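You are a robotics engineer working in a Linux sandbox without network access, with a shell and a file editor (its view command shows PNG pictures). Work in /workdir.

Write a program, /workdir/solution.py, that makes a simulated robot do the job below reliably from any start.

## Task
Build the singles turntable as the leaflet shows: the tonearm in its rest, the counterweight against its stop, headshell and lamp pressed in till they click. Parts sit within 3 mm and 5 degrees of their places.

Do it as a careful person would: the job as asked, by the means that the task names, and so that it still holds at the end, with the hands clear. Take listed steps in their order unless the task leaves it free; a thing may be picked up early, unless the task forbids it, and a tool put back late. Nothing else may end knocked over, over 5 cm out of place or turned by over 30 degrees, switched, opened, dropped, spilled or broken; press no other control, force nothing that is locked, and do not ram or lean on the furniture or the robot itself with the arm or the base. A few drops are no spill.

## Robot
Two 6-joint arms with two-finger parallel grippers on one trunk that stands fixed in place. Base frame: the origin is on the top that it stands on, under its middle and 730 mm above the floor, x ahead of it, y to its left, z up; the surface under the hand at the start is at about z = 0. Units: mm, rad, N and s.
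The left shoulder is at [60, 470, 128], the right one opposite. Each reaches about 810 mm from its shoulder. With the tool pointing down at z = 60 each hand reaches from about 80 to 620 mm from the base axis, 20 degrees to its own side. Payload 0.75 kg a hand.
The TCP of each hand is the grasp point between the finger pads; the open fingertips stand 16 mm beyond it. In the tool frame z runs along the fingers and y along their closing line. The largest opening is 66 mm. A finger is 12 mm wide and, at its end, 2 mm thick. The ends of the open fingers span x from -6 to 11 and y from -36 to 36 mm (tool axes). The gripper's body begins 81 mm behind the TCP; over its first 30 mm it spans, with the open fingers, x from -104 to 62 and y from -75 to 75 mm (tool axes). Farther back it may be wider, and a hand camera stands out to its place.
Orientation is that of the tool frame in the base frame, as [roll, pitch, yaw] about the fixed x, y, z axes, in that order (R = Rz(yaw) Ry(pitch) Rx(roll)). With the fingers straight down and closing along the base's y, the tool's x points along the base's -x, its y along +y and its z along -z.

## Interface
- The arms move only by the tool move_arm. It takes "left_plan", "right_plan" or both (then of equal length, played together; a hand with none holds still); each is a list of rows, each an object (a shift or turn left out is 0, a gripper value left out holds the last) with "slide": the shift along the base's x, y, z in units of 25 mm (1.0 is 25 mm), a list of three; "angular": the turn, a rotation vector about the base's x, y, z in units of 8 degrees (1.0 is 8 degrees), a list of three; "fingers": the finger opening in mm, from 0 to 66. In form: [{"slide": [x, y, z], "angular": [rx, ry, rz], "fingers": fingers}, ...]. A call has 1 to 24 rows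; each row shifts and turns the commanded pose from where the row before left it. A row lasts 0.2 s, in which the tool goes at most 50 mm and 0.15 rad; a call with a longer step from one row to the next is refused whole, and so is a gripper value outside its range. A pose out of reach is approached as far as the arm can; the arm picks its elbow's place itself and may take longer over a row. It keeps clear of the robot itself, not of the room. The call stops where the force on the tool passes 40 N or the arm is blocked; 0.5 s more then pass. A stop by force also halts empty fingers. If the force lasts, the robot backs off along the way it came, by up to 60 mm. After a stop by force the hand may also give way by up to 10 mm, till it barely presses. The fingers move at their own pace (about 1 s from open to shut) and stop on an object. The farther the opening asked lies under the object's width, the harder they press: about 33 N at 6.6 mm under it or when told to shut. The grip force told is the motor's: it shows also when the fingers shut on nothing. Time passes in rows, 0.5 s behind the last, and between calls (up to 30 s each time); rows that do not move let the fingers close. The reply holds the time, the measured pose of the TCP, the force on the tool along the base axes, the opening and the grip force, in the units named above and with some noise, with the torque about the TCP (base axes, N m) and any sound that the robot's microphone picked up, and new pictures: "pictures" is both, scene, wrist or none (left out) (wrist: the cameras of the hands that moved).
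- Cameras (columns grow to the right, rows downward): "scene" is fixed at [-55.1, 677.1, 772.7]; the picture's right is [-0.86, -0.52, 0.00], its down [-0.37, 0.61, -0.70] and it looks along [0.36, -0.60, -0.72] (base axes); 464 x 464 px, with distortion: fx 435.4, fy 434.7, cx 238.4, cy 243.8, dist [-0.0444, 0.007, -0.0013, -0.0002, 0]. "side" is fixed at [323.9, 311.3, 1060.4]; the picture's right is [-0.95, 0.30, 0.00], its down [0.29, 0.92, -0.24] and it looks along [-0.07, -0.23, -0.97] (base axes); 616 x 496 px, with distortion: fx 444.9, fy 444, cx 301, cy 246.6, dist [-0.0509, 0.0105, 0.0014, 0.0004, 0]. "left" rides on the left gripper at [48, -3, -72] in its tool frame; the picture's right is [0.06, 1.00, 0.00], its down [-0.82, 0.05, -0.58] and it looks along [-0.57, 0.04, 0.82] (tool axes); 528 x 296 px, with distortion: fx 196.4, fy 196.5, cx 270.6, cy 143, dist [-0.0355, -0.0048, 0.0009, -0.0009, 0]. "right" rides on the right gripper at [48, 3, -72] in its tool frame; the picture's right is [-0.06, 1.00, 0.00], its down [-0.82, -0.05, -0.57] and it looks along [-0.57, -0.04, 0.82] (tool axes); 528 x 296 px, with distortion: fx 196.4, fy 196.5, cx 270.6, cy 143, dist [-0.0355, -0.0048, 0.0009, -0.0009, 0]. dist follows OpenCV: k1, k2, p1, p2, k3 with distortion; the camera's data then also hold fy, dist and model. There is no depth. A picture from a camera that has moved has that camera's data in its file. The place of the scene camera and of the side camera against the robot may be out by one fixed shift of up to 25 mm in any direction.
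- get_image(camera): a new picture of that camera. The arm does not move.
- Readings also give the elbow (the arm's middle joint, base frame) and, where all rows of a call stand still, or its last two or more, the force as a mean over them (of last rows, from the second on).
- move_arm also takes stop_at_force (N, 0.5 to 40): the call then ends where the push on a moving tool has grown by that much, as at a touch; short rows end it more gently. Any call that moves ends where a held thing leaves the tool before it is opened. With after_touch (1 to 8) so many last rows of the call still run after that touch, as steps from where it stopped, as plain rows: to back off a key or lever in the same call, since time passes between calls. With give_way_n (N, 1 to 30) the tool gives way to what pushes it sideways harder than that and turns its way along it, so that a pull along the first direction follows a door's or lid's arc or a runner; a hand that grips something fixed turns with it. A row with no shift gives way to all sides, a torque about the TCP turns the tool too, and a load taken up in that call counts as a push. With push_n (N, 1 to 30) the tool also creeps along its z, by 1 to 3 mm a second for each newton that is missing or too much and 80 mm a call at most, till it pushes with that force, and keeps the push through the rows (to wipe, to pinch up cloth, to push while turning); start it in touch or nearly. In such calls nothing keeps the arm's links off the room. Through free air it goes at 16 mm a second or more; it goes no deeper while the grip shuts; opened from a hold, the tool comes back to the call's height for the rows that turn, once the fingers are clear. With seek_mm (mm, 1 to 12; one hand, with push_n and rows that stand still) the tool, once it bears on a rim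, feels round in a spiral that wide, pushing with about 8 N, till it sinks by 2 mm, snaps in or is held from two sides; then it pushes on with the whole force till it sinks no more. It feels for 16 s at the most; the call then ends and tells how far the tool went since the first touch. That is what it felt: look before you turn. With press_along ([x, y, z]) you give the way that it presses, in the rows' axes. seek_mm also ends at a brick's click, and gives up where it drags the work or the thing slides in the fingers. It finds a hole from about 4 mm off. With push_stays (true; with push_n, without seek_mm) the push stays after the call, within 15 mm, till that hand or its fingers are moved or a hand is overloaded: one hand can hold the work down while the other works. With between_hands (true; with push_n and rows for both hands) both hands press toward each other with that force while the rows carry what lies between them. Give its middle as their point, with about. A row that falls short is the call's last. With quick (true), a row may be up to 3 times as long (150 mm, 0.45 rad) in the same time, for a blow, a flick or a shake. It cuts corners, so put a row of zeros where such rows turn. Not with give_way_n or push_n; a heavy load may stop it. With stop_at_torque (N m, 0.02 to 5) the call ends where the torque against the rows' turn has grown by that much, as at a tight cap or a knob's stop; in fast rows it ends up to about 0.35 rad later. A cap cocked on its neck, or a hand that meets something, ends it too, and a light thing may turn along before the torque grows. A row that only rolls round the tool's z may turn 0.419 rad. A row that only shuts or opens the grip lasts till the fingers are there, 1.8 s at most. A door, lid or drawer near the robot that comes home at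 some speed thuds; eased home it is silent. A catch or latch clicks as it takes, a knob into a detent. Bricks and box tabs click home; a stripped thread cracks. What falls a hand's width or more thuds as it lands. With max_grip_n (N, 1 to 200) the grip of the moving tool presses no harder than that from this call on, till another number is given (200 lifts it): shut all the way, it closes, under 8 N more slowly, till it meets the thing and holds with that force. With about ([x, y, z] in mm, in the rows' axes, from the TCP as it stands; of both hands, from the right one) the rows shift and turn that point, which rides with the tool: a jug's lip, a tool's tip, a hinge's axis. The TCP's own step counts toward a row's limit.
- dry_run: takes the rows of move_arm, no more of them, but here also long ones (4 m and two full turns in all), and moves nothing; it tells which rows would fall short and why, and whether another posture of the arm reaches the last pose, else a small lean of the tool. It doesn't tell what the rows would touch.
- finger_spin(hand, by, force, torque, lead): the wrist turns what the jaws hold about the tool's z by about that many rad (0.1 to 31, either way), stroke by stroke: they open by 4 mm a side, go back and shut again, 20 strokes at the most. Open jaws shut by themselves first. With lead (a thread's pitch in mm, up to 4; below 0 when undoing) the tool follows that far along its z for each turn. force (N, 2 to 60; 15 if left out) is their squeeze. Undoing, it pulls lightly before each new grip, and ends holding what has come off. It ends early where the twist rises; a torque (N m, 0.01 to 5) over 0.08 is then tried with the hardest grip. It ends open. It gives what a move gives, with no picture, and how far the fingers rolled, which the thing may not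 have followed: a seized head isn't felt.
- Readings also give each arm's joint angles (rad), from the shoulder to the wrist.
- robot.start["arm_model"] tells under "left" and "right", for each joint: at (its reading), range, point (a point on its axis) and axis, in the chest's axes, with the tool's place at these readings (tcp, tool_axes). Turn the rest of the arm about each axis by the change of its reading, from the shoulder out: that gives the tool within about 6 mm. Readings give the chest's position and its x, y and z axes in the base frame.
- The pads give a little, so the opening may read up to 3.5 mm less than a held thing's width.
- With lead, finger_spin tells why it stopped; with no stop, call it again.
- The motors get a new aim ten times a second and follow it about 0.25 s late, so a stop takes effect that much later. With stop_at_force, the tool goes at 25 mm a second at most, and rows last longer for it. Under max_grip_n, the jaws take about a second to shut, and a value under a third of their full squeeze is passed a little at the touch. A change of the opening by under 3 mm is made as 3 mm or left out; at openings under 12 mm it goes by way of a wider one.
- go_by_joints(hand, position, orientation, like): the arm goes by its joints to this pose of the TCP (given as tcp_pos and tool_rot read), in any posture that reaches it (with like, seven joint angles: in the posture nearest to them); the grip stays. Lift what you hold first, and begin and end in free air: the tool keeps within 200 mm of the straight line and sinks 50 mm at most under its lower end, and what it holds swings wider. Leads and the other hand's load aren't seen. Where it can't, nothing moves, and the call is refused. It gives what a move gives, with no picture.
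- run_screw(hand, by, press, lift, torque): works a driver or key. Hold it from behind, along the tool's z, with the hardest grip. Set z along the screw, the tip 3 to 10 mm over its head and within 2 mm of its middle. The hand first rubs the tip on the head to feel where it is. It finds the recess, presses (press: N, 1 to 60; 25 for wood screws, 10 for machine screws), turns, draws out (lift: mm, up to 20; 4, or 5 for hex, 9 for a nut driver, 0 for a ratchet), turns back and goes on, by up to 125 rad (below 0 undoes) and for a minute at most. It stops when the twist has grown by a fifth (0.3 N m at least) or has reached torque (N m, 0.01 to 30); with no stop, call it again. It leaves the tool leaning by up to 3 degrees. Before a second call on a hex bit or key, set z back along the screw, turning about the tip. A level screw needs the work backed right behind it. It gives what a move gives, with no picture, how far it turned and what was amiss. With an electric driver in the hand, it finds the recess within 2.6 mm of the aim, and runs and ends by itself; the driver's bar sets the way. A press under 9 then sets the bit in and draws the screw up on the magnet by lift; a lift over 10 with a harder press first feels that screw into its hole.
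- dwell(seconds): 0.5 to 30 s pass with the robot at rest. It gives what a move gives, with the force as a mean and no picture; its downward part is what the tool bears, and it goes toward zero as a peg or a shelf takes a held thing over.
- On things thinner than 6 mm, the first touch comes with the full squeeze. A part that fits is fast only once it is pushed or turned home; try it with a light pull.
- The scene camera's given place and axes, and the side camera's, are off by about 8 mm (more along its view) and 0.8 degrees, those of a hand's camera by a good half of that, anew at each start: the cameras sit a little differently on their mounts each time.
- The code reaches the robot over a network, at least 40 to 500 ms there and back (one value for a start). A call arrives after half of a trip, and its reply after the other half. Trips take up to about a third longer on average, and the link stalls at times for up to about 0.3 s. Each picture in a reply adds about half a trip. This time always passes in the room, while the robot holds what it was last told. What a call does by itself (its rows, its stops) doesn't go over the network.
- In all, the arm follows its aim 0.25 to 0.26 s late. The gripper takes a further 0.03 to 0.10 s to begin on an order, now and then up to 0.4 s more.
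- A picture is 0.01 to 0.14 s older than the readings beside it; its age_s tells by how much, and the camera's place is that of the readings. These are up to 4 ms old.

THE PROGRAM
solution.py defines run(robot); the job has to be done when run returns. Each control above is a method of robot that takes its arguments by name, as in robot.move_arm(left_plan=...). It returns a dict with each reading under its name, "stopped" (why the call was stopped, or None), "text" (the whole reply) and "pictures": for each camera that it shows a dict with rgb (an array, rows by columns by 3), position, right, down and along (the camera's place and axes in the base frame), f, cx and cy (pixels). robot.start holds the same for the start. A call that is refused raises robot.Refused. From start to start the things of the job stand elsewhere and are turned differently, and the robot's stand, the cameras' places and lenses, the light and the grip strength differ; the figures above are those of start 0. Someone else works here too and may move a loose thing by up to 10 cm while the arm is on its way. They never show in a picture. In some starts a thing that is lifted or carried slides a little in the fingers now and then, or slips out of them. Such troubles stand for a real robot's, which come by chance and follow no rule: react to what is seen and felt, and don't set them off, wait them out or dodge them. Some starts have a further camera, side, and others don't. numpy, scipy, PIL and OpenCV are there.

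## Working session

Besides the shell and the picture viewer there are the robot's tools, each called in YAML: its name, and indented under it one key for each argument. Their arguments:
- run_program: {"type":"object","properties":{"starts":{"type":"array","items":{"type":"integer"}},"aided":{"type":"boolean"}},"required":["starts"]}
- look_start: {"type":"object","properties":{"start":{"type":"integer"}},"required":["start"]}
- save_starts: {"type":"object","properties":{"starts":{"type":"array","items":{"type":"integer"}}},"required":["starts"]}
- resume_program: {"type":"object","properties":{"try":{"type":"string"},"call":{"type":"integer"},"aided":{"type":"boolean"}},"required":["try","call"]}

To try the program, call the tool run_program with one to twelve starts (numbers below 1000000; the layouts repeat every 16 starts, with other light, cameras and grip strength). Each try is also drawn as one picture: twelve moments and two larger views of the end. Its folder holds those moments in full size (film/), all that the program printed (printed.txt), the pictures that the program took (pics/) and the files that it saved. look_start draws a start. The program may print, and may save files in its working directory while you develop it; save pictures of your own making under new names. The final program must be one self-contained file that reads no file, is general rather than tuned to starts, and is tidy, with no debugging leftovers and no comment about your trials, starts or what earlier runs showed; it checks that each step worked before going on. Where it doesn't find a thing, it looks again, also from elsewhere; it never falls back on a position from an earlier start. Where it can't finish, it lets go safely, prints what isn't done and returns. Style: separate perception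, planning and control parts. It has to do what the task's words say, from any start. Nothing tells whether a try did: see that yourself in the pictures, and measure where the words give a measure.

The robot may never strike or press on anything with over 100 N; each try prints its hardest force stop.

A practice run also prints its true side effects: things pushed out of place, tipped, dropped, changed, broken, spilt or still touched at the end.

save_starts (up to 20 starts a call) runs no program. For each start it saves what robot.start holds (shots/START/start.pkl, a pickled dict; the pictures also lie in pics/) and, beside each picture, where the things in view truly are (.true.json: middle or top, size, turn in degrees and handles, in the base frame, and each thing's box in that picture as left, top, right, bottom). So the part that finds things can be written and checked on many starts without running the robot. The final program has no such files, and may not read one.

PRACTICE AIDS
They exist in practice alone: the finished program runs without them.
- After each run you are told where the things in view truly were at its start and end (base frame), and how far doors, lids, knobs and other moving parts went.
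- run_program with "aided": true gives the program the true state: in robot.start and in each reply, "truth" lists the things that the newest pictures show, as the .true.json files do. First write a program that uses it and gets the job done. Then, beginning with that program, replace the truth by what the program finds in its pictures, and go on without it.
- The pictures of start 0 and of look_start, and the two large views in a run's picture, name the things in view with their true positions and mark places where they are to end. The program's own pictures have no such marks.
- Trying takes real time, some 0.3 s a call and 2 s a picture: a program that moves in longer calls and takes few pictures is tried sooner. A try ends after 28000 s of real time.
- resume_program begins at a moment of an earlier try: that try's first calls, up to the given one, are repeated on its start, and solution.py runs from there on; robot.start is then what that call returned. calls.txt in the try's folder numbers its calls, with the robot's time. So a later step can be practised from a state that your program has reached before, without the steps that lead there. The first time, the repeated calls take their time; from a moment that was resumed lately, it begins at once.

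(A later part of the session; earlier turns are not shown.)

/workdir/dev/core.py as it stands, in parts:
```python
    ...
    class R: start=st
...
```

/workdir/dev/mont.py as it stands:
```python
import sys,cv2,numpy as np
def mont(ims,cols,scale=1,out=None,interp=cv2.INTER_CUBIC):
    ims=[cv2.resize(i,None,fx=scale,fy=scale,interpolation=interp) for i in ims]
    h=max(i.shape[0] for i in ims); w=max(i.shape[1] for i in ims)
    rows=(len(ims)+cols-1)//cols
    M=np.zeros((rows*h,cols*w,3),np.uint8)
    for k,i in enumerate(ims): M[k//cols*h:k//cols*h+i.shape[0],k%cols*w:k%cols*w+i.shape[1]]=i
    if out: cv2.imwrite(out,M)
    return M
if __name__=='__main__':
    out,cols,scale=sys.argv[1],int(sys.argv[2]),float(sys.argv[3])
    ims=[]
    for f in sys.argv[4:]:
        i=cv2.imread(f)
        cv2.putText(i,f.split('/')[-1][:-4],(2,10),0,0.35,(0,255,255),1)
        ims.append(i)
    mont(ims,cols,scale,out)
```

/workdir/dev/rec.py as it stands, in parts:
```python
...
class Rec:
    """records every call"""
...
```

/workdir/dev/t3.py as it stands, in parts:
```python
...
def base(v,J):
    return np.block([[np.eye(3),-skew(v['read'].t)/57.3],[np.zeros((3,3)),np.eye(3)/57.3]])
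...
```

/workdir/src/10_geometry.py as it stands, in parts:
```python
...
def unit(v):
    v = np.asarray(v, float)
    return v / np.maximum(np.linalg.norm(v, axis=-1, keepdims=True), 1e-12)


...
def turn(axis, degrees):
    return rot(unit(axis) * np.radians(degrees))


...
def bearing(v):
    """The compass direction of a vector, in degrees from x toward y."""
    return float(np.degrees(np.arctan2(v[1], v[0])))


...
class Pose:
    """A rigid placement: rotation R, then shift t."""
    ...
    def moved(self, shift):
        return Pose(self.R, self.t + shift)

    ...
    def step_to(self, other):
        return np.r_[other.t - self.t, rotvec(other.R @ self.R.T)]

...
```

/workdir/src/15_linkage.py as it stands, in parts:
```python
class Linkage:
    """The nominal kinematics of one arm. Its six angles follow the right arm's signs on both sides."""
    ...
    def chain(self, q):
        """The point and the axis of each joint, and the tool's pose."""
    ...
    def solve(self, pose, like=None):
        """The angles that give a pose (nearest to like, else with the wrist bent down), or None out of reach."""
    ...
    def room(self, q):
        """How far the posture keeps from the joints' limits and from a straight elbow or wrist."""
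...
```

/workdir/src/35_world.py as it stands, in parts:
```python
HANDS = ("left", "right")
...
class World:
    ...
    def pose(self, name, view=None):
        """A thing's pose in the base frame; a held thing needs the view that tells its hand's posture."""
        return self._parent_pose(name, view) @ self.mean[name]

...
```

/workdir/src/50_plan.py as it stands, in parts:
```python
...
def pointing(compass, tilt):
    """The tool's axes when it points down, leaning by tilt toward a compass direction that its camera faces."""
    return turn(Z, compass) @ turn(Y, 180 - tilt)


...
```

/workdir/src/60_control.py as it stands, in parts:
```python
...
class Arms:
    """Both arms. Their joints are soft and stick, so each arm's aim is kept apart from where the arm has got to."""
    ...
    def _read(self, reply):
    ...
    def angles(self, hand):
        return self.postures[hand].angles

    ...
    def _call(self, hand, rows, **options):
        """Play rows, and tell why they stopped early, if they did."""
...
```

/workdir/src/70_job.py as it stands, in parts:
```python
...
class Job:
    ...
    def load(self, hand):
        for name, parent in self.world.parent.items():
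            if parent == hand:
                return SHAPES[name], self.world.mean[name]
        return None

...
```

```bash
cd /workdir; cat runs/013_start4/notes.txt | cut -c1-260 | head -120; ls runs/013_start4 | head -40
```

```text
   0 survey  (0s)
  22  =sight plinth [m10951 s0.73/1240 o2.9] [m10950 s0.73/1239 o2.9] [m10949 s0.73/1241 o2.9]  9s
  22  =sight board [m4063 s0.68/416 o2.2] [m3988 s0.55/432 o2.2] [m3306 s0.30/393 o1.8]  7s
  22  =sight leaflet [m2814 s0.74/64 o1.0] [m2814 s0.74/64 o1.0] [m2813 s0.74/64 o1.0]  7s
  22  =sight platter [m358 s0.78/550 o0.4] [m357 s0.78/549 o0.4] [m357 s0.78/551 o0.4]  7s
  22  =sight hub [m314 s0.76/246 o2.0] [m312 s0.76/241 o2.0] [m312 s0.76/241 o2.0]  5s
  22  =sight adapter [m89 s0.63/116 o1.7] [m83 s0.61/106 o1.6] [m79 s0.57/107 o1.6]  
  22  =sight lamp [m82 s0.69/194 o0.8] [m79 s0.68/191 o0.8] [m25 s0.62/160 o0.2]  
  22 fit hub (83s)
  22  locate hub (83s)
  25   =look right boar78/88 tone74/45 weig82/48 leaf71/13  
  27   =look right plin77/64 boar76/48 tone72/29 head61/32 adap52/18 lamp70/51  
  27   =sight hub [m799 s0.79/196 o2.4] [m799 s0.78/196 o2.4] [m799 s0.78/196 o2.4]  
  27  =locate hub  hub at [ 360.  -222.4   55.4] tilt 0.0 true-est [-2.   4.4 -0.4] tilt 0 yaw 4.0 
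  27  take hub (115s)
  27   =choose_grip hub <right w50 d11 lean20 op66 c0.8>  
  29   =look right plin72/13 boar80/96 tone72/39 weig82/49 leaf62/15 hub81/97  
  31   =look right boar81/107 weig81/56 leaf61/15 hub78/130  
  32   =settle right 0.88  
  35   =look right plin72/30 boar83/74 tone74/19 weig82/51 leaf57/13 hub76/154 | held [13.5  1.1 42.6] ax [-20.1  -2.3 -53.6] gap 48.6 | hub at [ 360.3 -226.7   99.3] tilt 1.7 true-est [-2.3  4.7 -0.3] tilt 2 yaw 4.0 
  35  =take hub <right w50 d11 lean20 op66 c0.8> hub at [ 360.3 -226.7   99.3] tilt 1.7 true-est [-2.3  4.7 -0.3] tilt 2 yaw 4.0 
  35  present hub (139s)
  37   =look right plin69/143 plat78/135 hub72/149 | held [13.7  1.2 42.5] ax [-20.2  -2.4 -53.6] gap 48.6 | hub at [282.6  88.7  91.2] tilt 1.0 true-est [-3.6  2.3 -1.2] tilt 1 yaw 49.0 
  39   =look right plin69/145 plat76/127 hub75/151 | held [13.7  1.3 42.5] ax [-20.3  -2.5 -53.5] gap 48.6 | hub at [284.7  87.9  97.7] tilt 0.5 true-est [-3.7  2.1 -0.7] tilt 1 yaw 48.0 
  47   =settle right 1.56  11s
  47  =present hub <right w50 d11 lean21 op66 c1.1>  off [-0.2 -1.2 27.3] [-0.5  0.3 -0.5] force [-4.1, -9.8, 1.8] gap 48.6 
  47  insert hub (158s)
  48   >>  the right tool went since the first touch: [-1.1, -0.5, -0.1]
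  48  =insert hub  off [0.9 1.6 0.6] [ 1.  -1.5 -1.1] force [1.8, -15.5, 7.5] gap 48.6 
  48  leave hub (192s)
  51   =look right plin81/157 plat78/151 hub73/100  
  51  =leave hub  hub at [284.1  87.1  61.9] tilt 0.2 true-est [-4.1  2.9 -0.9] tilt 0 yaw 4.0 
  51 fit platter (198s)
  51  locate platter (198s)
  55   =look left leaf77/11  
  57   =look left plin75/46  
  57   =sight platter [m692 s0.60/893 o0.4] [m677 s0.56/899 o0.4] [m656 s0.58/869 o0.4]  
  57  =locate platter  platter at [338.1 329.7  12.1] tilt 0.1 true-est [-4.1  3.3 -0.1] tilt 0 yaw -16.0 
  57  take platter (216s)
  57   =choose_grip platter <left w40.3 d11 lean0 op58 c0.0>  
  60   =look left leaf76/8 plat58/364  
  62   =look left plat52/571  
  67   =settle left 1.43  
  70   =look left plat50/522 | held [-0.5  0.4 31.4] ax [  1.1  -0.8 -57.3] gap 39.6 | platter at [335.1 330.2  53.6] tilt 1.1 true-est [-4.1  3.8  0.4] tilt 0 yaw -16.0 
  70  =take platter <left w40.3 d11 lean0 op58 c0.0> platter at [335.1 330.2  53.6] tilt 1.1 true-est [-4.1  3.8  0.4] tilt 0 yaw -16.0 
  70  present platter (245s)
  72   =look left plin78/61 boar74/33 weig75/12 hub48/19 plat45/520 | held [-0.5  0.4 31.4] ax [  1.1  -0.8 -57.3] gap 39.6 | platter at [282.9  88.7 109.3] tilt 1.4 true-est [-4.9  3.3 -0.3] tilt 2 yaw -63.0 
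  74   =look left plin79/55 boar73/32 weig69/17 hub58/26 plat45/522 | held [-0.5  0.4 31.4] ax [  1.2  -0.8 -57.3] gap 39.6 | platter at [287.3  84.8 109. ] tilt 1.1 true-est [-4.3  3.2 -0. ] tilt 1 yaw -63.0 
  77   =settle left 0.66  5s
  77  =present platter <left w40.3 d11 lean1 op58 c0.0>  off [ 0.3 -0.2 39.1] [-0.1 -0.6 -4.2] force [5.4, -8.8, -3.1] gap 39.6 
  77  insert platter (262s)
  78   >>  the left tool went since the first touch: [0.1, 1.7, -0.7]
  78  =insert platter  off [ 0.7  0.6 -1.7] [-3.  -1.6 -4.3] force [-2.5, -10.2, 3.9] gap 39.6 
  78  leave platter (308s)
  81   =look left plin69/114 boar68/40 weig73/12 head70/20 lamp66/22 hub67/48 plat36/475  
  81  =leave platter  platter at [283.9  86.3  66.3] tilt 0.3 true-est [-3.9  3.7 -0.3] tilt 0 yaw -80.0 
  81 fit adapter (317s)
  81  locate adapter (317s)
  84   =look right plin76/125 boar68/36 weig84/10 head76/33 lamp73/56 plat63/26  
  86   =look right plin78/10 boar68/79 tone63/66 weig82/30 head72/44 lamp73/33  
  86   =sight adapter [m472 s0.75/132 o2.5] [m451 s0.67/125 o2.5] [m451 s0.67/125 o2.5]  
  86  =locate adapter  adapter at [ 218.  -189.1   18.2] tilt 36.1 true-est [-2.   4.1 -1.2] tilt 38 yaw -43.0 
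  86  take adapter (333s)
  86   =choose_grip adapter <right w37 d13 lean16 op55 c0.8>  12s
  90   =look right plin82/26 boar64/45 head77/13 adap71/66  
  92   =look right boar73/38 head76/18 adap73/85  
  93   =settle right 0.85  
  96   =look right plin81/24 boar73/41 head80/33 adap71/103 | held [ 4.7 -0.1 18.6] ax [-19.2   0.2 -54. ] gap 36.4 | adapter at [ 218.2 -191.3   63.7] tilt 35.9 true-est [-2.2  3.3 -1.7] tilt 38 yaw -41.0 
  96  =take adapter <right w37 d13 lean16 op55 c0.8> adapter at [ 218.2 -191.3   63.7] tilt 35.9 true-est [-2.2  3.3 -1.7] tilt 38 yaw -41.0 
  96  present adapter (372s)
  98   =look right plin81/35 hub43/26 plat34/423 adap67/103 | held [ 4.8 -0.  18.5] ax [-19.1   0.2 -54. ] gap 36.4 | adapter at [284.2  87.7 100.3] tilt 3.2 true-est [-3.2  5.3 -2.3] tilt 5 yaw -148.0 
 100   =look right plin82/27 hub58/31 plat38/286 adap70/99 | held [ 4.9 -0.  18.4] ax [-19.1   0.2 -54. ] gap 36.4 | adapter at [286.4  88.9 124.2] tilt 0.8 true-est [-3.4  4.1 -2.2] tilt 1 yaw -148.0 
 108   =settle right 4.21  14s
 108  =present adapter <right w37 d13 lean19 op55 c1.6>  off [ 2.1  2.9 30.7] [ 0.8 -0.7  1.9] force [-0.4, -2.2, -5.9] gap 36.4 
 108  insert adapter (402s)
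 109   >> row 1 (right hand): it sank and bears again, or is held from two sides the right tool went since the first touch: [2.3, 7.1, -13.1]
 110  =insert adapter  off [ 7.3 17.1  8.1] [ 5.3 -3.2  2.2] force [4.8, 12.6, 17.7] gap 35.6 
 110  leave adapter (431s)
 113   =look right plin82/30 hub41/37 plat38/364 adap9/61!  
 113  =leave adapter  adapter at [284.2  86.6  86.9] tilt 0.2 true-est [-30.2  55.4 -23.9] tilt 121 yaw -173.0 
 113 fit tonearm (439s)
 113  locate tonearm (439s)
 115   =look right boar79/92 weig76/45 head72/52 lamp76/53  
 117   =look right boar82/91 weig82/12  
 117   =sight tonearm [m153 s0.71/264 o0.3] [m140 s0.60/259 o0.3] [m129 s0.66/238 o0.3]  
 117  =locate tonearm  tonearm at [ 341.1 -371.7   44.7] tilt 1.1 true-est [-0.1  5.7  0.3] tilt 90 yaw -98.0 
 117  take tonearm (457s)
 117   =choose_grip tonearm <right w25.8 d4 lean0 op44 c0.0>  
 120   =look right boar80/84 weig77/47 tone75/113  
 122   =look right boar79/73 weig75/45 tone75/143  
 123   =settle right 1.10  
 126   =look right boar78/54 weig76/52 tone76/165 | held [ 1.8  0.  22.8] ax [  0.1   0.1 -57.3] gap 25.2 | tonearm at [ 341.1 -371.5   88.2] tilt 0.6 true-est [-0.1  4.5 -0.2] tilt 90 yaw -98.0 
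 126  =take tonearm <right w25.8 d4 lean0 op44 c0.0> tonearm at [ 341.1 -371.5   88.2] tilt 0.6 true-est [-0.1  4.5 -0.2] tilt 90 yaw -98.0 
 126  present tonearm (477s)
 128   =look right plin78/92 boar57/40 weig82/28 lamp73/29 plat47/93 tone49/158 | held [ 1.6 -0.  23.2] ax [  0.4  -0.1 -57.3] gap 24.8 | tonearm at [312.  -58.7 115.7] tilt 1.1 true-est [-3.   5.7 -3.7] tilt 93 yaw -92.0 
 130   =look right plin82/96 boar57/39 weig82/28 lamp73/29 plat48/105 tone50/160 | held [ 1.5 -0.  23.5] ax [  0.5  -0.3 -57.3] gap 24.8 | tonearm at [311.6 -55.7 118.1] tilt 1.1 true-est [-2.6  4.7 -2.1] tilt 94 yaw -92.0 
 133   =settle right 0.73  5s
 133  =present tonearm <right w25.8 d4 lean1 op44 c0.1>  off [-0.7  0.2 22.9] [ 0.2 -0.3  0.1] force [6.2, 8.4, -1.3] gap 24.8 
 133  insert tonearm (495s)
 134   >>  the right tool went since the first touch: [-0.4, -0.4, -1.4]
 134  =insert tonearm  off [0.5 0.6 0.9] [ 2.7 -3.  -0.2] force [14.3, 6.2, 8.6] gap 25.2 
 134  leave tonearm (547s)
 137   =look right plin80/80 boar61/33 weig82/24 head77/9 lamp78/37 hub22/10 plat50/111 adap14/15! tone75/121  
 137  =leave tonearm  tonearm at [309.6 -58.5  91.6] tilt 0.4 true-est [-2.6  3.5 -0.6] tilt 90 yaw -90.0 
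 137 fit weight (553s)
 137  locate weight (553s)
 139   =look right boar78/89  
 141   =look right boar78/86 head69/61 lamp74/26  
 141   =sight weight [m326 s0.82/107 o2.5] [m325 s0.82/107 o2.5] [m306 s0.74/99 o2.5]  
 141  =locate weight  weight at [ 403.7 -310.3   32.9] tilt 91.9 true-est [-1.7  4.3 -0.9] tilt 90 yaw -98.0 
 141  take weight (567s)
 141   =choose_grip weight <right w31.5 d4 lean0 op50 c0.0>  
 144   =look right boar78/96 weig75/67  
 146   =look right boar78/128 weig77/89  
 151   =settle right 0.72  
 154   =look right boar77/85 weig66/104 | held [2.  0.  4.2] ax [57.3  0.1 -0.7] gap 30.2 | weight at [ 403.4 -311.    76.9] tilt 88.4 true-est [-2.4  5.  -0.9] tilt 90 yaw -98.0 
 154  =take weight <right w31.5 d4 lean0 op50 c0.0> weight at [ 403.4 -311.    76.9] tilt 88.4 true-est [-2.4  5.  -0.9] tilt 90 yaw -98.0 
 154  present weight (588s)
 156   =look right plin77/16 boar63/48 tone71/44 weig54/104 | held [2.  0.  4.1] ax [57.3  0.2 -0.6] gap 30.2 | weight at [422.7 -60.7  86.2] tilt 89.2 true-est [-2.7  4.7 -0.2] tilt 91 yaw -90.0 
 158   =look right plin77/29 boar63/51 tone72/60 weig56/99 | held [2.  0.  4.1] ax [57.3  0.2 -0.5] gap 30.2 | weight at [411.9 -56.  106.4] tilt 90.6 true-est [-2.9  4.  -0.4] tilt 92 yaw -90.0 
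calls.txt
film
film.png
notes.txt
pics
printed.txt
rec.pkl
snap108.pkl
snap113.pkl
snap133.pkl
snap137.pkl
snap163.pkl
snap167.pkl
snap187.pkl
snap192.pkl
snap22.pkl
snap47.pkl
snap51.pkl
snap77.pkl
snap81.pkl
solution.py
```

View /workdir/start0/pics/000_scene.png

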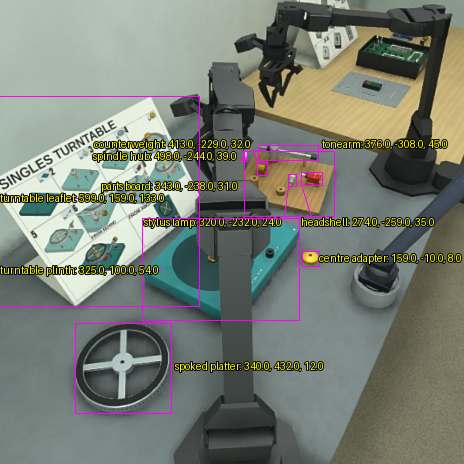

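```bash
cd /workdir; cat dev/e_lag.py dev/j2.py dev/rec.py; cat dev/build.py
```

```text
def run(robot):
    rec=Rec(robot); A=Arms(rec); h='right'; L=A.linkages[h]; rng=np.random.default_rng(0); out=[]
    A.follow('left',[A.linkages['left'].solve(Pose(pointing(0,0),(290,470,240)))])
    def at(r,b,z,c,t=0): return Pose(pointing(c,t),L.base.t*[1,1,0]+r*heading(b)+z*Z)
    cmd=[A.told[h]]
    def go(P,tag,stride=30):
        # exact Cartesian bookkeeping, no lead
        a,b=L.solve(cmd[0]),L.solve(P); n=1
        while True:
            ps=[L.pose(q) for q in np.linspace(a,b,n+1)]; st=np.array([u.step_to(v) for u,v in zip(ps,ps[1:])])
            if np.linalg.norm(st.reshape(-1,2,3)/[[stride],[stride/260]],axis=2).max()<1: break
            n+=1
        A._call(h,[{"slide":list(s[:3]/25),"angular":list(np.degrees(s[3:])/8)} for s in st]); cmd[0]=P
        out.append((tag,a,b,A.angles(h),A.reply[h+'_ft_force']))
    def probe(P,tag):
        q=L.solve(P); d=np.array([20,45,30,25,25,20])/1000
        go(L.pose(q-1.5*d),tag+' far'); go(L.pose(q+0.3*d),tag+' +',15); go(L.pose(q-1.3*d),tag+' -',15)
    try:
        for k in range(2):
            for r,b,z,c in ((400,50,190,0),(260,30,170,0),(330,40,170,0),(400,50,170,0),(480,60,170,0),(560,60,170,0),(400,50,170,140),(400,50,170,-40),(400,50,280,0),(400,50,190,0)):
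                probe(at(r,b,z,c),f'{k} r{r} z{z} c{c}')
            P=at(400,50,190,0)
            r=rec.go_by_joints(hand=h,position=list(P.t),orientation=list(Rotation.from_matrix(P.R).as_euler('xyz'))); A._read(r); print(r['stopped'],r['text'][-300:],A.told[h].step_to(P)*[1,1,1,1e3,1e3,1e3]); cmd[0]=P
    except Exception: _tb.print_exc()
    _pickle.dump(out,open('out.pkl','wb'))
import pickle,sys,numpy as np
np.set_printoptions(precision=0,suppress=True,linewidth=200,formatter={'float':lambda x:'%4.0f'%x})
o=pickle.load(open(f'runs/{sys.argv[1]}/out.pkl','rb'))
for f,p,m in zip(o[0::3],o[1::3],o[2::3]):
    lp,lm=(p[2]-p[3])*1e3,(m[2]-m[3])*1e3; c=(lp+lm)/2
    print(f[0][:-4].ljust(19),'centre',c,'half',(lp-lm)/2,'far',((f[2]-f[3])*1e3-c)*np.sign(f[2]-f[1]))
import pickle as _pickle, traceback as _tb, time as _time
class Rec:
    """records every call"""
    def __init__(s,robot):
        s.robot=robot; s.start=robot.start; s.Refused=robot.Refused; s.log=[('start',{},robot.start)]; s.notes=[]
    def __getattr__(s,n):
        f=getattr(s.robot,n)
        def g(**k):
            try: r=f(**k)
            except s.Refused as e: s.log.append((n,k,('refused',str(e)))); raise
            s.log.append((n,k,r)); return r
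        return g
    def save(s): _pickle.dump((s.log,s.notes),open('rec.pkl','wb'))
"""python dev/build.py [extra files]: concatenates src/ into solution.py"""
import glob,json,re,sys
NAMES='table teal mat black silver steel brass wood red yellow white band dull hole paper finger unknown'.split()
def fill(text,dims=None,digits=1):
    d=dims or json.load(open('/workdir/dev/dims.json')); T=json.load(open('/workdir/dev/tones.json'))
    text=text.replace('$TONES',''.join(('    ('+', '.join('%.3f'%v for v in t).replace('-0.000','0.000')+'),').ljust(80)+'# '+n+'\n' for t,n in zip(T,NAMES)))
    return re.sub(r'\$(\w+)',lambda m:'%g'%round(d[m[1]],digits) if digits==1 else repr(float(d[m[1]])),text)
def parts(): return [(f,fill(open(f).read()) if 'models' in f else open(f).read()) for f in sorted(glob.glob('/workdir/src/*.py'))]
if __name__=='__main__':
    P=[t.strip('\n') for f,t in parts()]+[open(f).read() for f in sys.argv[1:]]
    open('/workdir/solution.py','w').write(P[0]+'\n\n'+'\n\n\n'.join(P[1:]).rstrip('\n')+'\n')
```

```bash
cd /workdir; cat > dev/e_lag2.py <<'EOF'
def run(robot):
    rec=Rec(robot); A=Arms(rec); rng=np.random.default_rng(0); out=[]; cmd={}
    def joints(h,P):
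        t0=A.reply['time_s']
        r=rec.go_by_joints(hand=h,position=list(P.t),orientation=list(Rotation.from_matrix(P.R).as_euler('xyz'))); a=A.angles(h); A._read(r); cmd[h]=P
        out.append((h,'joints',a,A.linkages[h].solve(P),A.angles(h),r[h+'_ft_force'],r['time_s']-t0))
        return r
    def go(h,q,tag,stride=30):
        L=A.linkages[h]; a=L.solve(cmd[h]); n=1; t0=A.reply['time_s']
        while True:
            ps=[L.pose(v) for v in np.linspace(a,q,n+1)]; st=np.array([u.step_to(v) for u,v in zip(ps,ps[1:])])
            if np.linalg.norm(st.reshape(-1,2,3)/[[stride],[stride/260]],axis=2).max()<1: break
            n+=1
        s=A._call(h,[{"slide":list(s[:3]/25),"angular":list(np.degrees(s[3:])/8)} for s in st]); cmd[h]=L.pose(q)
        out.append((h,tag,a,q,A.angles(h),A.reply[h+'_ft_force'],A.reply['time_s']-t0))
        if s: print(h,tag,s); joints(h,cmd[h])
    try:
        for h,side in (('left',1),('right',-1)): r=joints(h,Pose(pointing(0,0),(290,470*side,240)))
        print(r['text'][-200:])
        for h,side in (('left',1),('right',-1)):
            L=A.linkages[h]; k=0
            while k<14:
                p=np.array([rng.uniform(150,400),side*rng.uniform(-120,420),rng.uniform(185,230)])
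                P=Pose(pointing(bearing(p-L.base.t)+rng.uniform(-110,110),0),p)
                P=Pose(turn(np.cross(-Z,unit((p-L.base.t)*[1,1,0])),rng.uniform(-10,35))@P.R,p)
                q=L.solve(P)
                if L.room(q)<0.12: continue
                k+=1
                if k%5==0: joints(h,P)
                else: go(h,q,'long',rng.choice([15,30]))
                for _ in range(5):
                    d=rng.choice([-1,1],6)*rng.uniform(0.3,1.6,6)*np.array([20,45,35,25,25,20])/1000
                    if L.pose(q+d).t[2]>165 and L.room(q+d)>0: q=q+d; go(h,q,'short',15)
            joints(h,Pose(pointing(0,0),(290,470*side,240)))
    except Exception: _tb.print_exc()
    _pickle.dump((out,{h:vars(A.linkages[h]) for h in HANDS if 0}),open('out.pkl','wb'))
EOF
python dev/build.py dev/rec.py dev/e_lag2.py
```

```text
(no output)
```

run_program:
  starts: [4,5]

```text
start 4: the program ran to its end; ended at 259 s after 167 calls; force stops 0; side effects: none; picture: runs/015_start4/film.png
truly, at the start (base frame, mm): spoked platter middle [334.0, 333.0, 12.0], turned -16.0 degrees; spindle hub middle [358.0, -218.0, 55.0], turned 4.0 degrees; tonearm middle [341.0, -366.0, 45.0], turned -98.0 degrees; centre adapter middle [216.0, -185.0, 17.0], turned -43.0 degrees; counterweight middle [402.0, -305.0, 32.0], turned -98.0 degrees; headshell middle [262.0, -285.0, 35.0], turned -98.0 degrees; stylus lamp middle [291.0, -246.0, 24.0], turned -144.0 degrees; turntable plinth middle [275.0, 50.0, 54.0], turned -90.0 degrees; parts board middle [334.0, -290.0, 31.0], turned -98.0 degrees; turntable leaflet middle [615.0, 52.0, 133.0], turned -91.0 degrees
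truly, at the end (base frame, mm): spoked platter middle [334.0, 333.0, 12.0], turned -16.0 degrees; spindle hub middle [358.0, -218.0, 55.0], turned 4.0 degrees; tonearm middle [341.0, -366.0, 45.0], turned -98.0 degrees; centre adapter middle [216.0, -185.0, 17.0], turned -43.0 degrees; counterweight middle [402.0, -305.0, 32.0], turned -98.0 degrees; headshell middle [262.0, -285.0, 35.0], turned -98.0 degrees; stylus lamp middle [291.0, -246.0, 24.0], turned -144.0 degrees; parts board middle [334.0, -290.0, 31.0], turned -98.0 degrees
ight_joint angles: [0.005, -0.403, 0.0, 1.946, 0.002, 1.621, 0.002]
right_elbow: [-3.0, -470.0, 427.0]
chest position: [0.0, 0.0, 128.0]
chest axes: [[1.0, 0.0, 0.0], [0.0, 1.0, 0.0], [0.0, 0.0, 1.0]]

start 5: the program ran to its end; ended at 277 s after 167 calls; force stops 0; side effects: none; picture: runs/015_start5/film.png
truly, at the start (base frame, mm): spoked platter middle [289.0, 458.0, 12.0], turned -6.0 degrees; spindle hub middle [164.0, -204.0, 39.0], turned -75.0 degrees; tonearm middle [428.0, -312.0, 45.0], turned -79.0 degrees; centre adapter middle [282.0, -331.0, 18.0], turned -10.0 degrees; counterweight middle [466.0, -234.0, 32.0], turned -79.0 degrees; headshell middle [327.0, -259.0, 35.0], turned -79.0 degrees; stylus lamp middle [352.0, -196.0, 24.0], turned 23.0 degrees; turntable plinth middle [325.0, 100.0, 54.0], turned -90.0 degrees; parts board middle [397.0, -241.0, 31.0], turned -79.0 degrees; turntable leaflet middle [605.0, 133.0, 133.0], turned -95.0 degrees
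truly, at the end (base frame, mm): spoked platter middle [289.0, 458.0, 12.0], turned -6.0 degrees; spindle hub middle [164.0, -204.0, 39.0], turned -75.0 degrees; tonearm middle [428.0, -312.0, 45.0], turned -79.0 degrees; centre adapter middle [282.0, -331.0, 18.0], turned -10.0 degrees; counterweight middle [466.0, -234.0, 32.0], turned -79.0 degrees; headshell middle [327.0, -259.0, 35.0], turned -79.0 degrees; stylus lamp middle [352.0, -196.0, 24.0], turned 23.0 degrees; parts board middle [397.0, -241.0, 31.0], turned -79.0 degrees; turntable plinth middle [325.0, 100.0, 54.0], turned -90.0 degrees
int angles: [0.007, -0.403, 0.0, 1.948, 0.0, 1.621, 0.002]
right_elbow: [-3.1, -469.9, 427.0]
chest position: [-0.0, -0.1, 128.0]
chest axes: [[1.0, -0.0001, 0.0], [0.0001, 1.0, 0.0], [0.0, 0.0, 1.0]]
```

```bash
cd /workdir; export OMP_NUM_THREADS=1; cat > dev/j3.py <<'EOF'
from core import *
np.set_printoptions(precision=0,suppress=True,linewidth=200,formatter={'float':lambda x:'%4.0f'%x})
st=pickle.load(open('shots/4/start.pkl','rb')); K={h:Linkage(st['arm_model'][h],Pose(np.array(st['chest axes']).T,st['chest position'])) for h in HANDS}
for run in sys.argv[1:]:
    o=pickle.load(open(f'runs/{run}/out.pkl','rb'))[0]
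    for h in HANDS:
        L=K[h]; R=[r for r in o if r[0]==h]
        print(run,h)
        for r in R:
            if r[1]=='joints': print('  joints t%.1f'%r[6],(r[3]-r[4])*1e3*np.sign(r[3]-r[2]),np.sign(r[3]-r[2]),L.pose(r[4]).step_to(L.pose(r[3]))[:3])
        prev=np.array([r[4] for r in R[:-1]]); R=R[1:]
        lag=np.array([r[3]-r[4] for r in R])*1e3; mv=(np.array([r[4] for r in R])-prev)*1e3; tag=np.array([r[1] for r in R]); rad=np.array([np.hypot(*(L.pose(r[4]).t-L.base.t)[:2]) for r in R])
        for t in ('long','short'):
            for s in (1,-1):
                m=(tag==t)[:,None]&(mv*s>4)
                print('  ',t.ljust(5),'%+d'%s,'mean',np.array([lag[m[:,j],j].mean() for j in range(6)]),'sd',np.array([lag[m[:,j],j].std() for j in range(6)]),'n',m.sum(0))
EOF
cd /workdir && python dev/j3.py 015_start4 015_start5
```

```text
015_start4 left
  joints t2.3 [   6   21    2   -2    1    2] [   1   -1    1    1   -1    1] [  -3    1    4]
  joints t2.1 [   4   -4   15    4   -7    6] [   1    1   -1   -1    1    1] [   3   -3    9]
  joints t2.0 [   4   -1   15    2    2    3] [  -1    1   -1    1    1    1] [   1   -3    5]
  joints t2.0 [   3    1   13    2    2    7] [   1    1   -1    1    1   -1] [   2    1    4]
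   long  +1 mean [   2   -2    1    3    2    3] sd [   7    4    3    3    4    6] n [5 4 7 7 6 6]
   long  -1 mean [  -5  -20  -18   -2   -4   -4] sd [   2    8    7    1    5    6] n [7 7 4 3 6 6]
   short +1 mean [   2    2   -0    3    3    1] sd [   4    5    3    4    4    6] n [34 22 23 27 27 29]
   short -1 mean [  -3  -22  -17   -3   -4   -4] sd [   4   10    4    3    4    6] n [21 26 31 32 28 24]
015_start4 right
  joints t1.6 [   6   22    4    2    5    2] [  -1   -1    1   -1   -1   -1] [  -2   -2    4]
  joints t2.0 [   1   -7   15    0    8    2] [   1    1   -1   -1   -1   -1] [   1    4   11]
  joints t1.2 [   1   16    3    7    5    8] [  -1   -1    1   -1    1   -1] [  -2   -3    2]
  joints t2.1 [   5    4    1   -0    4    1] [  -1    1    1   -1    1    1] [  -1   -1   -1]
   long  +1 mean [   4    3    2   -0    6    4] sd [   4    7    4    3    4    4] n [6 6 6 3 6 6]
   long  -1 mean [  -5  -21  -21   -1   -7   -5] sd [   4    3    5    2    4    7] n [6 6 6 8 6 6]
   short +1 mean [   3    3   -0    4    3    1] sd [   4    5    4    3    4    6] n [39 26 32 39 29 28]
   short -1 mean [  -3  -25  -16   -4   -5   -2] sd [   4   11    5    4    4    5] n [22 33 26 26 34 36]
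015_start5 left
  joints t2.0 [   3   25    5    1    4    5] [   1   -1    1    1   -1    1] [  -3    1    4]
  joints t2.2 [   3   -5   13    2   -2   -0] [   1    1   -1   -1    1    1] [   2   -2    8]
  joints t2.2 [   4   -3   13    3    3    3] [  -1    1   -1    1    1    1] [   0   -2    5]
  joints t2.1 [   5    3   16    1    4    5] [   1    1   -1    1    1   -1] [   2    1    4]
   long  +1 mean [   4   -2    1    0    5    4] sd [   7    2    3    3    4    5] n [5 4 7 7 6 6]
   long  -1 mean [  -2  -19  -19   -1   -6   -3] sd [   1    7    5    1    4    3] n [7 7 4 3 6 6]
   short +1 mean [   4    2    0    2    4    3] sd [   2    5    2    4    3    5] n [33 22 22 27 27 28]
   short -1 mean [  -3  -23  -16   -3   -5   -3] sd [   4   10    3    3    3    4] n [22 27 32 32 28 26]
015_start5 right
  joints t2.0 [   6   22    3   -0    4    3] [  -1   -1    1    1   -1   -1] [  -2   -2    4]
  joints t2.1 [   3   -6   14   -0   11    2] [   1    1   -1   -1   -1   -1] [   0    4   10]
  joints t1.3 [   5   18    4   -0    2    8] [  -1   -1    1   -1    1   -1] [  -1   -2    2]
  joints t2.1 [   3    4   -2    0    5    4] [  -1    1    1   -1    1    1] [  -0   -1   -0]
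   long  +1 mean [   3    1    1   -1    8    3] sd [   2    3    2    1    5    3] n [6 6 6 3 6 6]
   long  -1 mean [  -4  -22  -19    1   -6   -4] sd [   3    2    3    3    2    5] n [6 6 6 7 6 6]
   short +1 mean [   3    2   -0    4    4    2] sd [   3    4    3    3    3    4] n [42 27 32 41 28 29]
   short -1 mean [  -2  -26  -16   -2   -6   -1] sd [   2    9    3    4    3    5] n [23 31 26 27 32 36]
```

```bash
cd /workdir; export OMP_NUM_THREADS=1; cat > dev/j4.py <<'EOF'
from core import *
np.set_printoptions(precision=1,suppress=True,linewidth=200)
st=pickle.load(open('shots/4/start.pkl','rb')); K={h:Linkage(st['arm_model'][h],Pose(np.array(st['chest axes']).T,st['chest position'])) for h in HANDS}
D=[]
for run in sys.argv[1:]:
    o=pickle.load(open(f'runs/{run}/out.pkl','rb'))[0]
    for h in HANDS:
        L=K[h]; R=[r for r in o if r[0]==h]
        for p,r in zip(R,R[1:]):
            pts,ax,T=L.chain(r[4]); 
            def lever(P): return np.array([-np.cross(a,P-o)[2] for a,o in zip(ax,pts)])/100
            g=T(-110*Z)
            D.append(dict(run=run,h=h,tag=r[1],lag=(r[3]-r[4])*1e3,mv=(r[4]-p[4])*1e3,dc=(r[3]-r[2])*1e3,hand=lever(g),wrist=lever(pts[3]),elbow=lever(pts[2]),tcp=lever(T.t),q=r[4],plag=(p[3]-p[4])*1e3))
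for j in range(6):
    S=[d for d in D if abs(d['mv'][j])>4 and d['mv'][j]*d['dc'][j]>0]
    y=np.array([d['lag'][j] for d in S]); s=np.sign([d['mv'][j] for d in S]); hand=np.array([d['hand'][j] for d in S]); el=np.array([d['elbow'][j] for d in S]); lg=np.array([d['tag']!='short' for d in S])*1.
    for names,A in (('s',[s]),('s hand s|hand|',[s,hand,s*abs(hand)]),('1 s hand s|hand| s*long',[1+0*s,s,hand,s*abs(hand),s*lg]),('1 s hand s|hand| el s*el',[1+0*s,s,hand,s*abs(hand),el,s*el])):
        if j!=1 and 'el' in names or j==0 and 'hand' in names: continue
        A=np.array(A).T; c=np.linalg.lstsq(A,y,rcond=None)[0]; e=y-A@c
        print(j+1,names.ljust(26),c,'sd %.1f'%e.std(),'max %.0f'%abs(e).max(),len(e), 'by arm',np.array([e[[d['run']==r and d['h']==h for d in S]].mean() for r in sys.argv[1:] for h in HANDS]))
pickle.dump(D,open('/tmp/D.pkl','wb'))
EOF
python dev/j4.py 015_start4 015_start5
```

```text
1 s                          [3.1] sd 3.7 max 14 295 by arm [-1.  -0.4  0.5  0.1]
2 s                          [13.3] sd 7.6 max 35 271 by arm [-10.3 -11.1 -10.6 -11.6]
2 s hand s|hand|             [ 5.4 -4.1  2.8] sd 3.5 max 13 271 by arm [0.4 1.4 0.3 0.7]
2 1 s hand s|hand| s*long    [ 6.8  6.4 -6.1  2.6  0.3] sd 2.9 max 10 271 by arm [-0.6  0.8 -0.6  0.2]
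2 1 s hand s|hand| el s*el   [ 1.8 14.9 -4.6  0.  -1.5  2.7] sd 2.8 max 11 271 by arm [-0.5  0.8 -0.5  0.1]
3 s                          [8.5] sd 3.6 max 19 280 by arm [-8.2 -8.3 -7.7 -8.2]
3 s hand s|hand|             [13.9 -2.5 -1.7] sd 3.7 max 11 280 by arm [-0.2 -0.2  0.3 -0.2]
3 1 s hand s|hand| s*long    [-16.8  11.1   2.7  -0.9   1.4] sd 3.5 max 10 280 by arm [-0.2 -0.1  0.3 -0. ]
4 s                          [2.9] sd 3.7 max 13 303 by arm [-0.   0.4 -0.6  1. ]
4 s hand s|hand|             [  2.6 -39.4  -9.4] sd 3.6 max 12 303 by arm [ 0.1  0.1 -0.4  0.8]
4 1 s hand s|hand| s*long    [  0.1   3.5 -40.7 -32.3  -2.3] sd 3.5 max 12 303 by arm [ 0.1 -0.2 -0.4  0.5]
5 s                          [4.6] sd 3.7 max 11 290 by arm [-1.  -0.9 -0.5 -0.6]
5 s hand s|hand|             [ 4.9 -4.7 -1.8] sd 3.5 max 11 290 by arm [0.1 0.1 0.6 0.4]
5 1 s hand s|hand| s*long    [ 0.7  4.8 -6.4 -1.5  0.4] sd 3.4 max 10 290 by arm [-0.2 -0.3  0.3  0.2]
6 s                          [2.6] sd 4.9 max 19 292 by arm [-0.8 -0.5  0.4  0.1]
6 s hand s|hand|             [2.6 0.  0. ] sd 4.9 max 19 292 by arm [-0.8 -0.5  0.4  0.1]
6 1 s hand s|hand| s*long    [-0.2  2.2 -0.   0.   1.6] sd 4.8 max 19 292 by arm [-0.6 -0.3  0.7  0.3]
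```

```bash
cd /workdir; export OMP_NUM_THREADS=1; cat > dev/j5.py <<'EOF'
import pickle,numpy as np
np.set_printoptions(precision=0,suppress=True,linewidth=200,formatter={'float':lambda x:'%4.0f'%x})
D=pickle.load(open('/tmp/D.pkl','rb'))
a=[d for d in D if d['run']=='015_start4' and d['h']=='right'][:26]; b=[d for d in D if d['run']=='015_start5' and d['h']=='right']
for d,e in zip(a,b): print(d['tag'][:2],np.clip(d['dc'],-999,999),'lag',d['lag'],e['lag'])
EOF
python dev/j5.py
```

```text
lo [ 602 -190  282    0 -481 -999] lag [  -0  -16    0    3   -4   -4] [   5  -18    1    0   -7    1]
sh [   9  -50   23   20   13   26] lag [   2  -19    7    2   -0    7] [   6  -15   -1    1    4   11]
sh [ -16   60   32   31  -26   31] lag [ -11    8    0   12   -5   -8] [  -4   10   -1    8   -5   -3]
sh [  11   59  -23  -26   28   11] lag [  -1    7  -19   -2    6   -0] [   2    8  -19    2    6   -1]
sh [  -9  -63  -22   16   33   26] lag [   4  -22  -17    1    8    9] [  -3  -17  -16    4    3    4]
sh [  18   33   44   35  -18   10] lag [   8   -1    4    5   -7    6] [  -2    5    2    9   -8   -4]
lo [-344  621 -664  -76  413  441] lag [  -7   10  -27   -0    7    0] [  -1    5  -24    2   14    4]
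sh [  14   48  -27   31   27  -11] lag [   2    5  -24    3    7   -4] [   5    3  -18    5   10   -2]
sh [  10   34   11  -38  -15  -13] lag [   6    1   -8   -5    1    3] [   3   -4   -6   -1   -6    1]
sh [  17  -31  -55   19   10  -23] lag [   3  -30  -12    4   -1   -4] [   8  -35  -16    1    4    0]
sh [  17   39  -56  -35   28  -11] lag [   3    0  -21   -5   11  -10] [   4   -1  -19   -5    7   -4]
sh [  16   33  -36   29  -13  -18] lag [   1    8  -27    5    2   -5] [   3   -6  -10    5   -5   -2]
lo [ 511  102 -226   -6 -135  994] lag [   6   -2  -16   -1   -6   10] [   3   -2  -15    2   -6    5]
sh [  -9  -21   52   21   34   29] lag [  -1  -26    6    1    1    2] [  -4  -24   -8    5    9    1]
sh [ -26  -14  -36  -14  -32  -18] lag [  -3  -39  -14   -1   -8   -2] [  -3  -37  -15   -0  -10   -3]
sh [  -7  -61   52   32  -24  -28] lag [  -4  -37    0    8   -6   -6] [  -3  -36   -3    3   -5   -4]
sh [ -14   64  -11   28   17  -22] lag [  -4   -1  -13    4    1   -7] [  -1    4  -16    1    6   -0]
sh [  19  -24  -51  -36  -25  -24] lag [   4  -27  -16   -1   -9    0] [   3  -22  -19   -1   -6   -4]
lo [-157 -561  708  -31   77 -660] lag [   1  -18   -4   -3    5   -2] [   1  -24    2   -3    5    0]
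sh [  29  -64   35   20  -31  -24] lag [   4  -18    1    5   -8   -1] [   2  -21    0    4   -9   -3]
sh [  19   44   51   19   35   19] lag [   3    6   -1    3    3   -0] [   0    6    0    7    4    1]
sh [  20  -63  -19  -23   26  -26] lag [   4  -19  -17   -5    2   -3] [   8  -20  -15   -3    3    2]
sh [ -15   58   45   25  -13   16] lag [  -1   15   -7    5   -5    4] [  -0    7    1    6   -6    4]
sh [  30  -31   30   26  -19   18] lag [  13  -13   -4    5   -8    7] [   5  -22    4    7   -9    1]
jo [ 419  902 -999  -63 -409 -149] lag [   1   -7  -15   -0   -8   -2] [   3   -6  -14    0  -11   -2]
sh [  24  -45  -31   29   -8  -10] lag [   3  -49   -9    5   -4   -3] [   2  -51   -8    4   -8   -2]
```

```bash
cd /workdir; ls -l --time-style=full-iso runs/015_start4 runs/015_start5 | cut -c20-; tail -22 runs/013_start4/notes.txt | cut -c1-250; python - <<'EOF'
import json,glob
for s in range(16):
    o={}
    for f in glob.glob(f'shots/{s}/pics/*.true.json'):
        for t in json.load(open(f))['things']: o[t['name'].split()[-1]]=t
    print(s,' '.join(f"{k}{[round(v) for v in o[k]['centre']]}t{o[k].get('tilt')}" +(f"y{o[k]['yaw']:.0f}" if k in('lamp','board') else '') for k in ('plinth','hub','adapter','lamp','board') if k in o).replace(' ','').replace(',',' '))
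EOF
```

```text
agent    3369 1970-01-01 00:00:00.000000000 +0000 calls.txt
agent    4096 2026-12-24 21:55:35.191326659 +0000 film
agent 1070472 1970-01-01 00:00:00.000000000 +0000 film.png
agent   44958 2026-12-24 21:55:16.628686491 +0000 out.pkl
agent    4096 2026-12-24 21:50:55.004212233 +0000 pics
agent     201 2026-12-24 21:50:59.459315029 +0000 printed.txt
agent   91950 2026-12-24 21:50:54.641753264 +0000 solution.py



agent    3371 1970-01-01 00:00:00.000000000 +0000 calls.txt
agent    4096 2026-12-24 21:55:52.467327388 +0000 film
agent 1139669 1970-01-01 00:00:00.000000000 +0000 film.png
agent   44958 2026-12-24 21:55:32.947142263 +0000 out.pkl
agent    4096 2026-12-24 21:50:57.631287752 +0000 pics
agent     201 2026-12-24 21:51:01.979671482 +0000 printed.txt
agent   91950 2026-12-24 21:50:57.277506049 +0000 solution.py
  File "solution.py", line 1867, in run
    Job(robot).build()
    ~~~~~~~~~~~~~~~~^^
  File "solution.py", line 1863, in build
    self.fit(name)
    ~~~~~~~~^^^^^^
  File "solution.py", line 1950, in g
    def g(*a,**k): snap((name,a[1:])); return f(*a,**k)
                                              ~^^^^^^^^
  File "solution.py", line 1925, in g
    try: r=f(*a,**k)
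           ~^^^^^^^^
  File "solution.py", line 1854, in fit
    stance, way = self.present(name, self.take(name))
                                     ~~~~~~~~~^^^^^^
  File "solution.py", line 1925, in g
    try: r=f(*a,**k)
           ~^^^^^^^^
  File "solution.py", line 1798, in take
    raise Unable(f"the {name} lies where no hand can take it")
<run_path>.Unable: the lamp lies where no hand can take it

0 plinth[325 100 54]t0hub[498 -244 39]t0adapter[159 -10 8]t0lamp[320 -232 24]t90y74board[343 -238 31]t0y-78
1 plinth[225 100 54]t0hub[89 -98 39]t0adapter[237 -346 8]t0lamp[206 -124 24]t90y-90board[225 -205 31]t0y-90
2 plinth[275 -50 54]t0hub[442 -92 39]t0adapter[319 -230 8]t180lamp[268 -314 23]t90y-73board[299 -393 31]t0y-84
3 plinth[325 100 54]t0hub[495 38 39]t0adapter[482 -122 8]t0lamp[270 -79 8]t90y-171board[311 -233 31]t0y-86
4 plinth[275 50 54]t0hub[358 -218 55]t0adapter[216 -185 17]t38lamp[291 -246 24]t90y-144board[334 -290 31]t0y-98
5 plinth[325 100 54]t0hub[164 -204 39]t0adapter[282 -331 18]t43lamp[352 -196 24]t90y23board[397 -241 31]t0y-79
6 plinth[275 50 54]t0hub[330 -145 39]t0adapter[440 -221 8]t0lamp[140 -150 24]t90y-22board[182 -245 31]t0y-97
7 plinth[275 50 54]t0hub[112 -300 39]t0adapter[391 -233 17]t41lamp[209 -175 21]t130y106board[268 -280 31]t0y-77
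8 plinth[325 50 54]t0hub[168 -198 39]t0adapter[170 -12 8]t0lamp[361 -207 24]t90y-69board[395 -258 31]t0y-92
9 plinth[275 0 54]t0hub[402 -424 39]t0adapter[418 -308 17]t35lamp[311 -168 7]t90y-47board[281 -309 31]t0y-106
10 plinth[225 100 54]t0hub[364 -175 36]t28adapter[69 -117 8]t0lamp[214 -169 23]t90y-11board[249 -239 31]t0y-90
11 plinth[225 0 54]t0hub[59 -223 39]t0adapter[394 -120 8]t0lamp[274 -193 7]t90y98board[258 -319 31]t0y-81
12 plinth[325 100 54]t0hub[403 -351 39]t0adapter[207 -106 8]t0lamp[330 -124 23]t90y-34board[362 -190 31]t0y-85
13 plinth[325 -100 54]t0hub[336 -559 39]t0adapter[173 -313 8]t0lamp[308 -396 24]t90y-31board[325 -405 31]t0y-90
14 plinth[325 100 54]t0hub[510 -81 25]t90adapter[401 -343 8]t0lamp[358 -125 24]t90y-46board[386 -211 31]t0y-70
15 hub[329 -243 41]t54adapter[440 -224 16]t31lamp[216 -240 7]t90y-49board[330 -347 31]t0y-77
```

```bash
cd /workdir; cat > dev/e_lag3.py <<'EOF'
def run(robot):
    np.set_printoptions(precision=1,suppress=True,linewidth=200)
    rec=Rec(robot); A=Arms(rec); rng=np.random.default_rng(0); cmd={}; h='left'; L=A.linkages[h]
    def joints(P):
        r=rec.go_by_joints(hand=h,position=list(P.t),orientation=list(Rotation.from_matrix(P.R).as_euler('xyz'))); A._read(r); cmd[h]=P
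    def go(v,n,**k):
        s=A._call(h,[{"slide":list(np.array(v)/n/25)}]*n,**k); cmd[h]=cmd[h].moved(v); return s
    def err(): return A.told[h].t-cmd[h].t
    def txt(): return [l for l in A.reply['text'].split('\n') if not l.startswith(('time_s','left_','right_','chest'))]
    try:
        for P in (Pose(pointing(-60,0),(300,200,200)),Pose(pointing(-70,15),(280,-70,190))):
            joints(P)
            for n,jit in ((2,0),(8,0),(8,2)):
                E=[]
                for k in range(6):
                    j=rng.uniform(-jit,jit,3)*[1,1,0]
                    go(-50*Z+j,n); E.append(err()); go(50*Z-j,3)
                print(n,jit,np.array(E).T.tolist() and ' | '.join(str(e) for e in np.array(E).T))
            E=[]
            for k in range(4): A._call(h,[{}]*2); E.append(err())
            print('still',' | '.join(str(e) for e in np.array(E).T))
        joints(Pose(pointing(0,0),(300,620,150))); joints(Pose(pointing(0,0),(300,620,80))); A._call(h,[{'fingers':0}]); go(-40*Z,4)
        for F,kw in ((3,{}),(8,{}),(5,dict(give_way_n=3))):
            t=A.reply['time_s']; p=A.told[h].t
            A._call(h,[{}],push_n=F,press_along=[0,0,-1],**kw); print(F,'t',round(A.reply['time_s']-t,1),p,A.told[h].t,A.reply[h+'_ft_force'],txt())
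            A._call(h,[{}]*3); print('  after',A.told[h].t,A.reply[h+'_ft_force'])
            go(40*Z,4); print('  up 40',A.told[h].t); go(-20*Z,4)
        p=A.told[h].t; t=A.reply['time_s']; joints(A.told[h]); print('zero joints',A.told[h].t-p,A.reply['time_s']-t)
        print(rec.dry_run(left_plan=[{'slide':[0,0,1]}])['text'])
        go(100*Z,4)
    except Exception: _tb.print_exc()
EOF
python dev/build.py dev/rec.py dev/e_lag3.py
```

```text
(no output)
```

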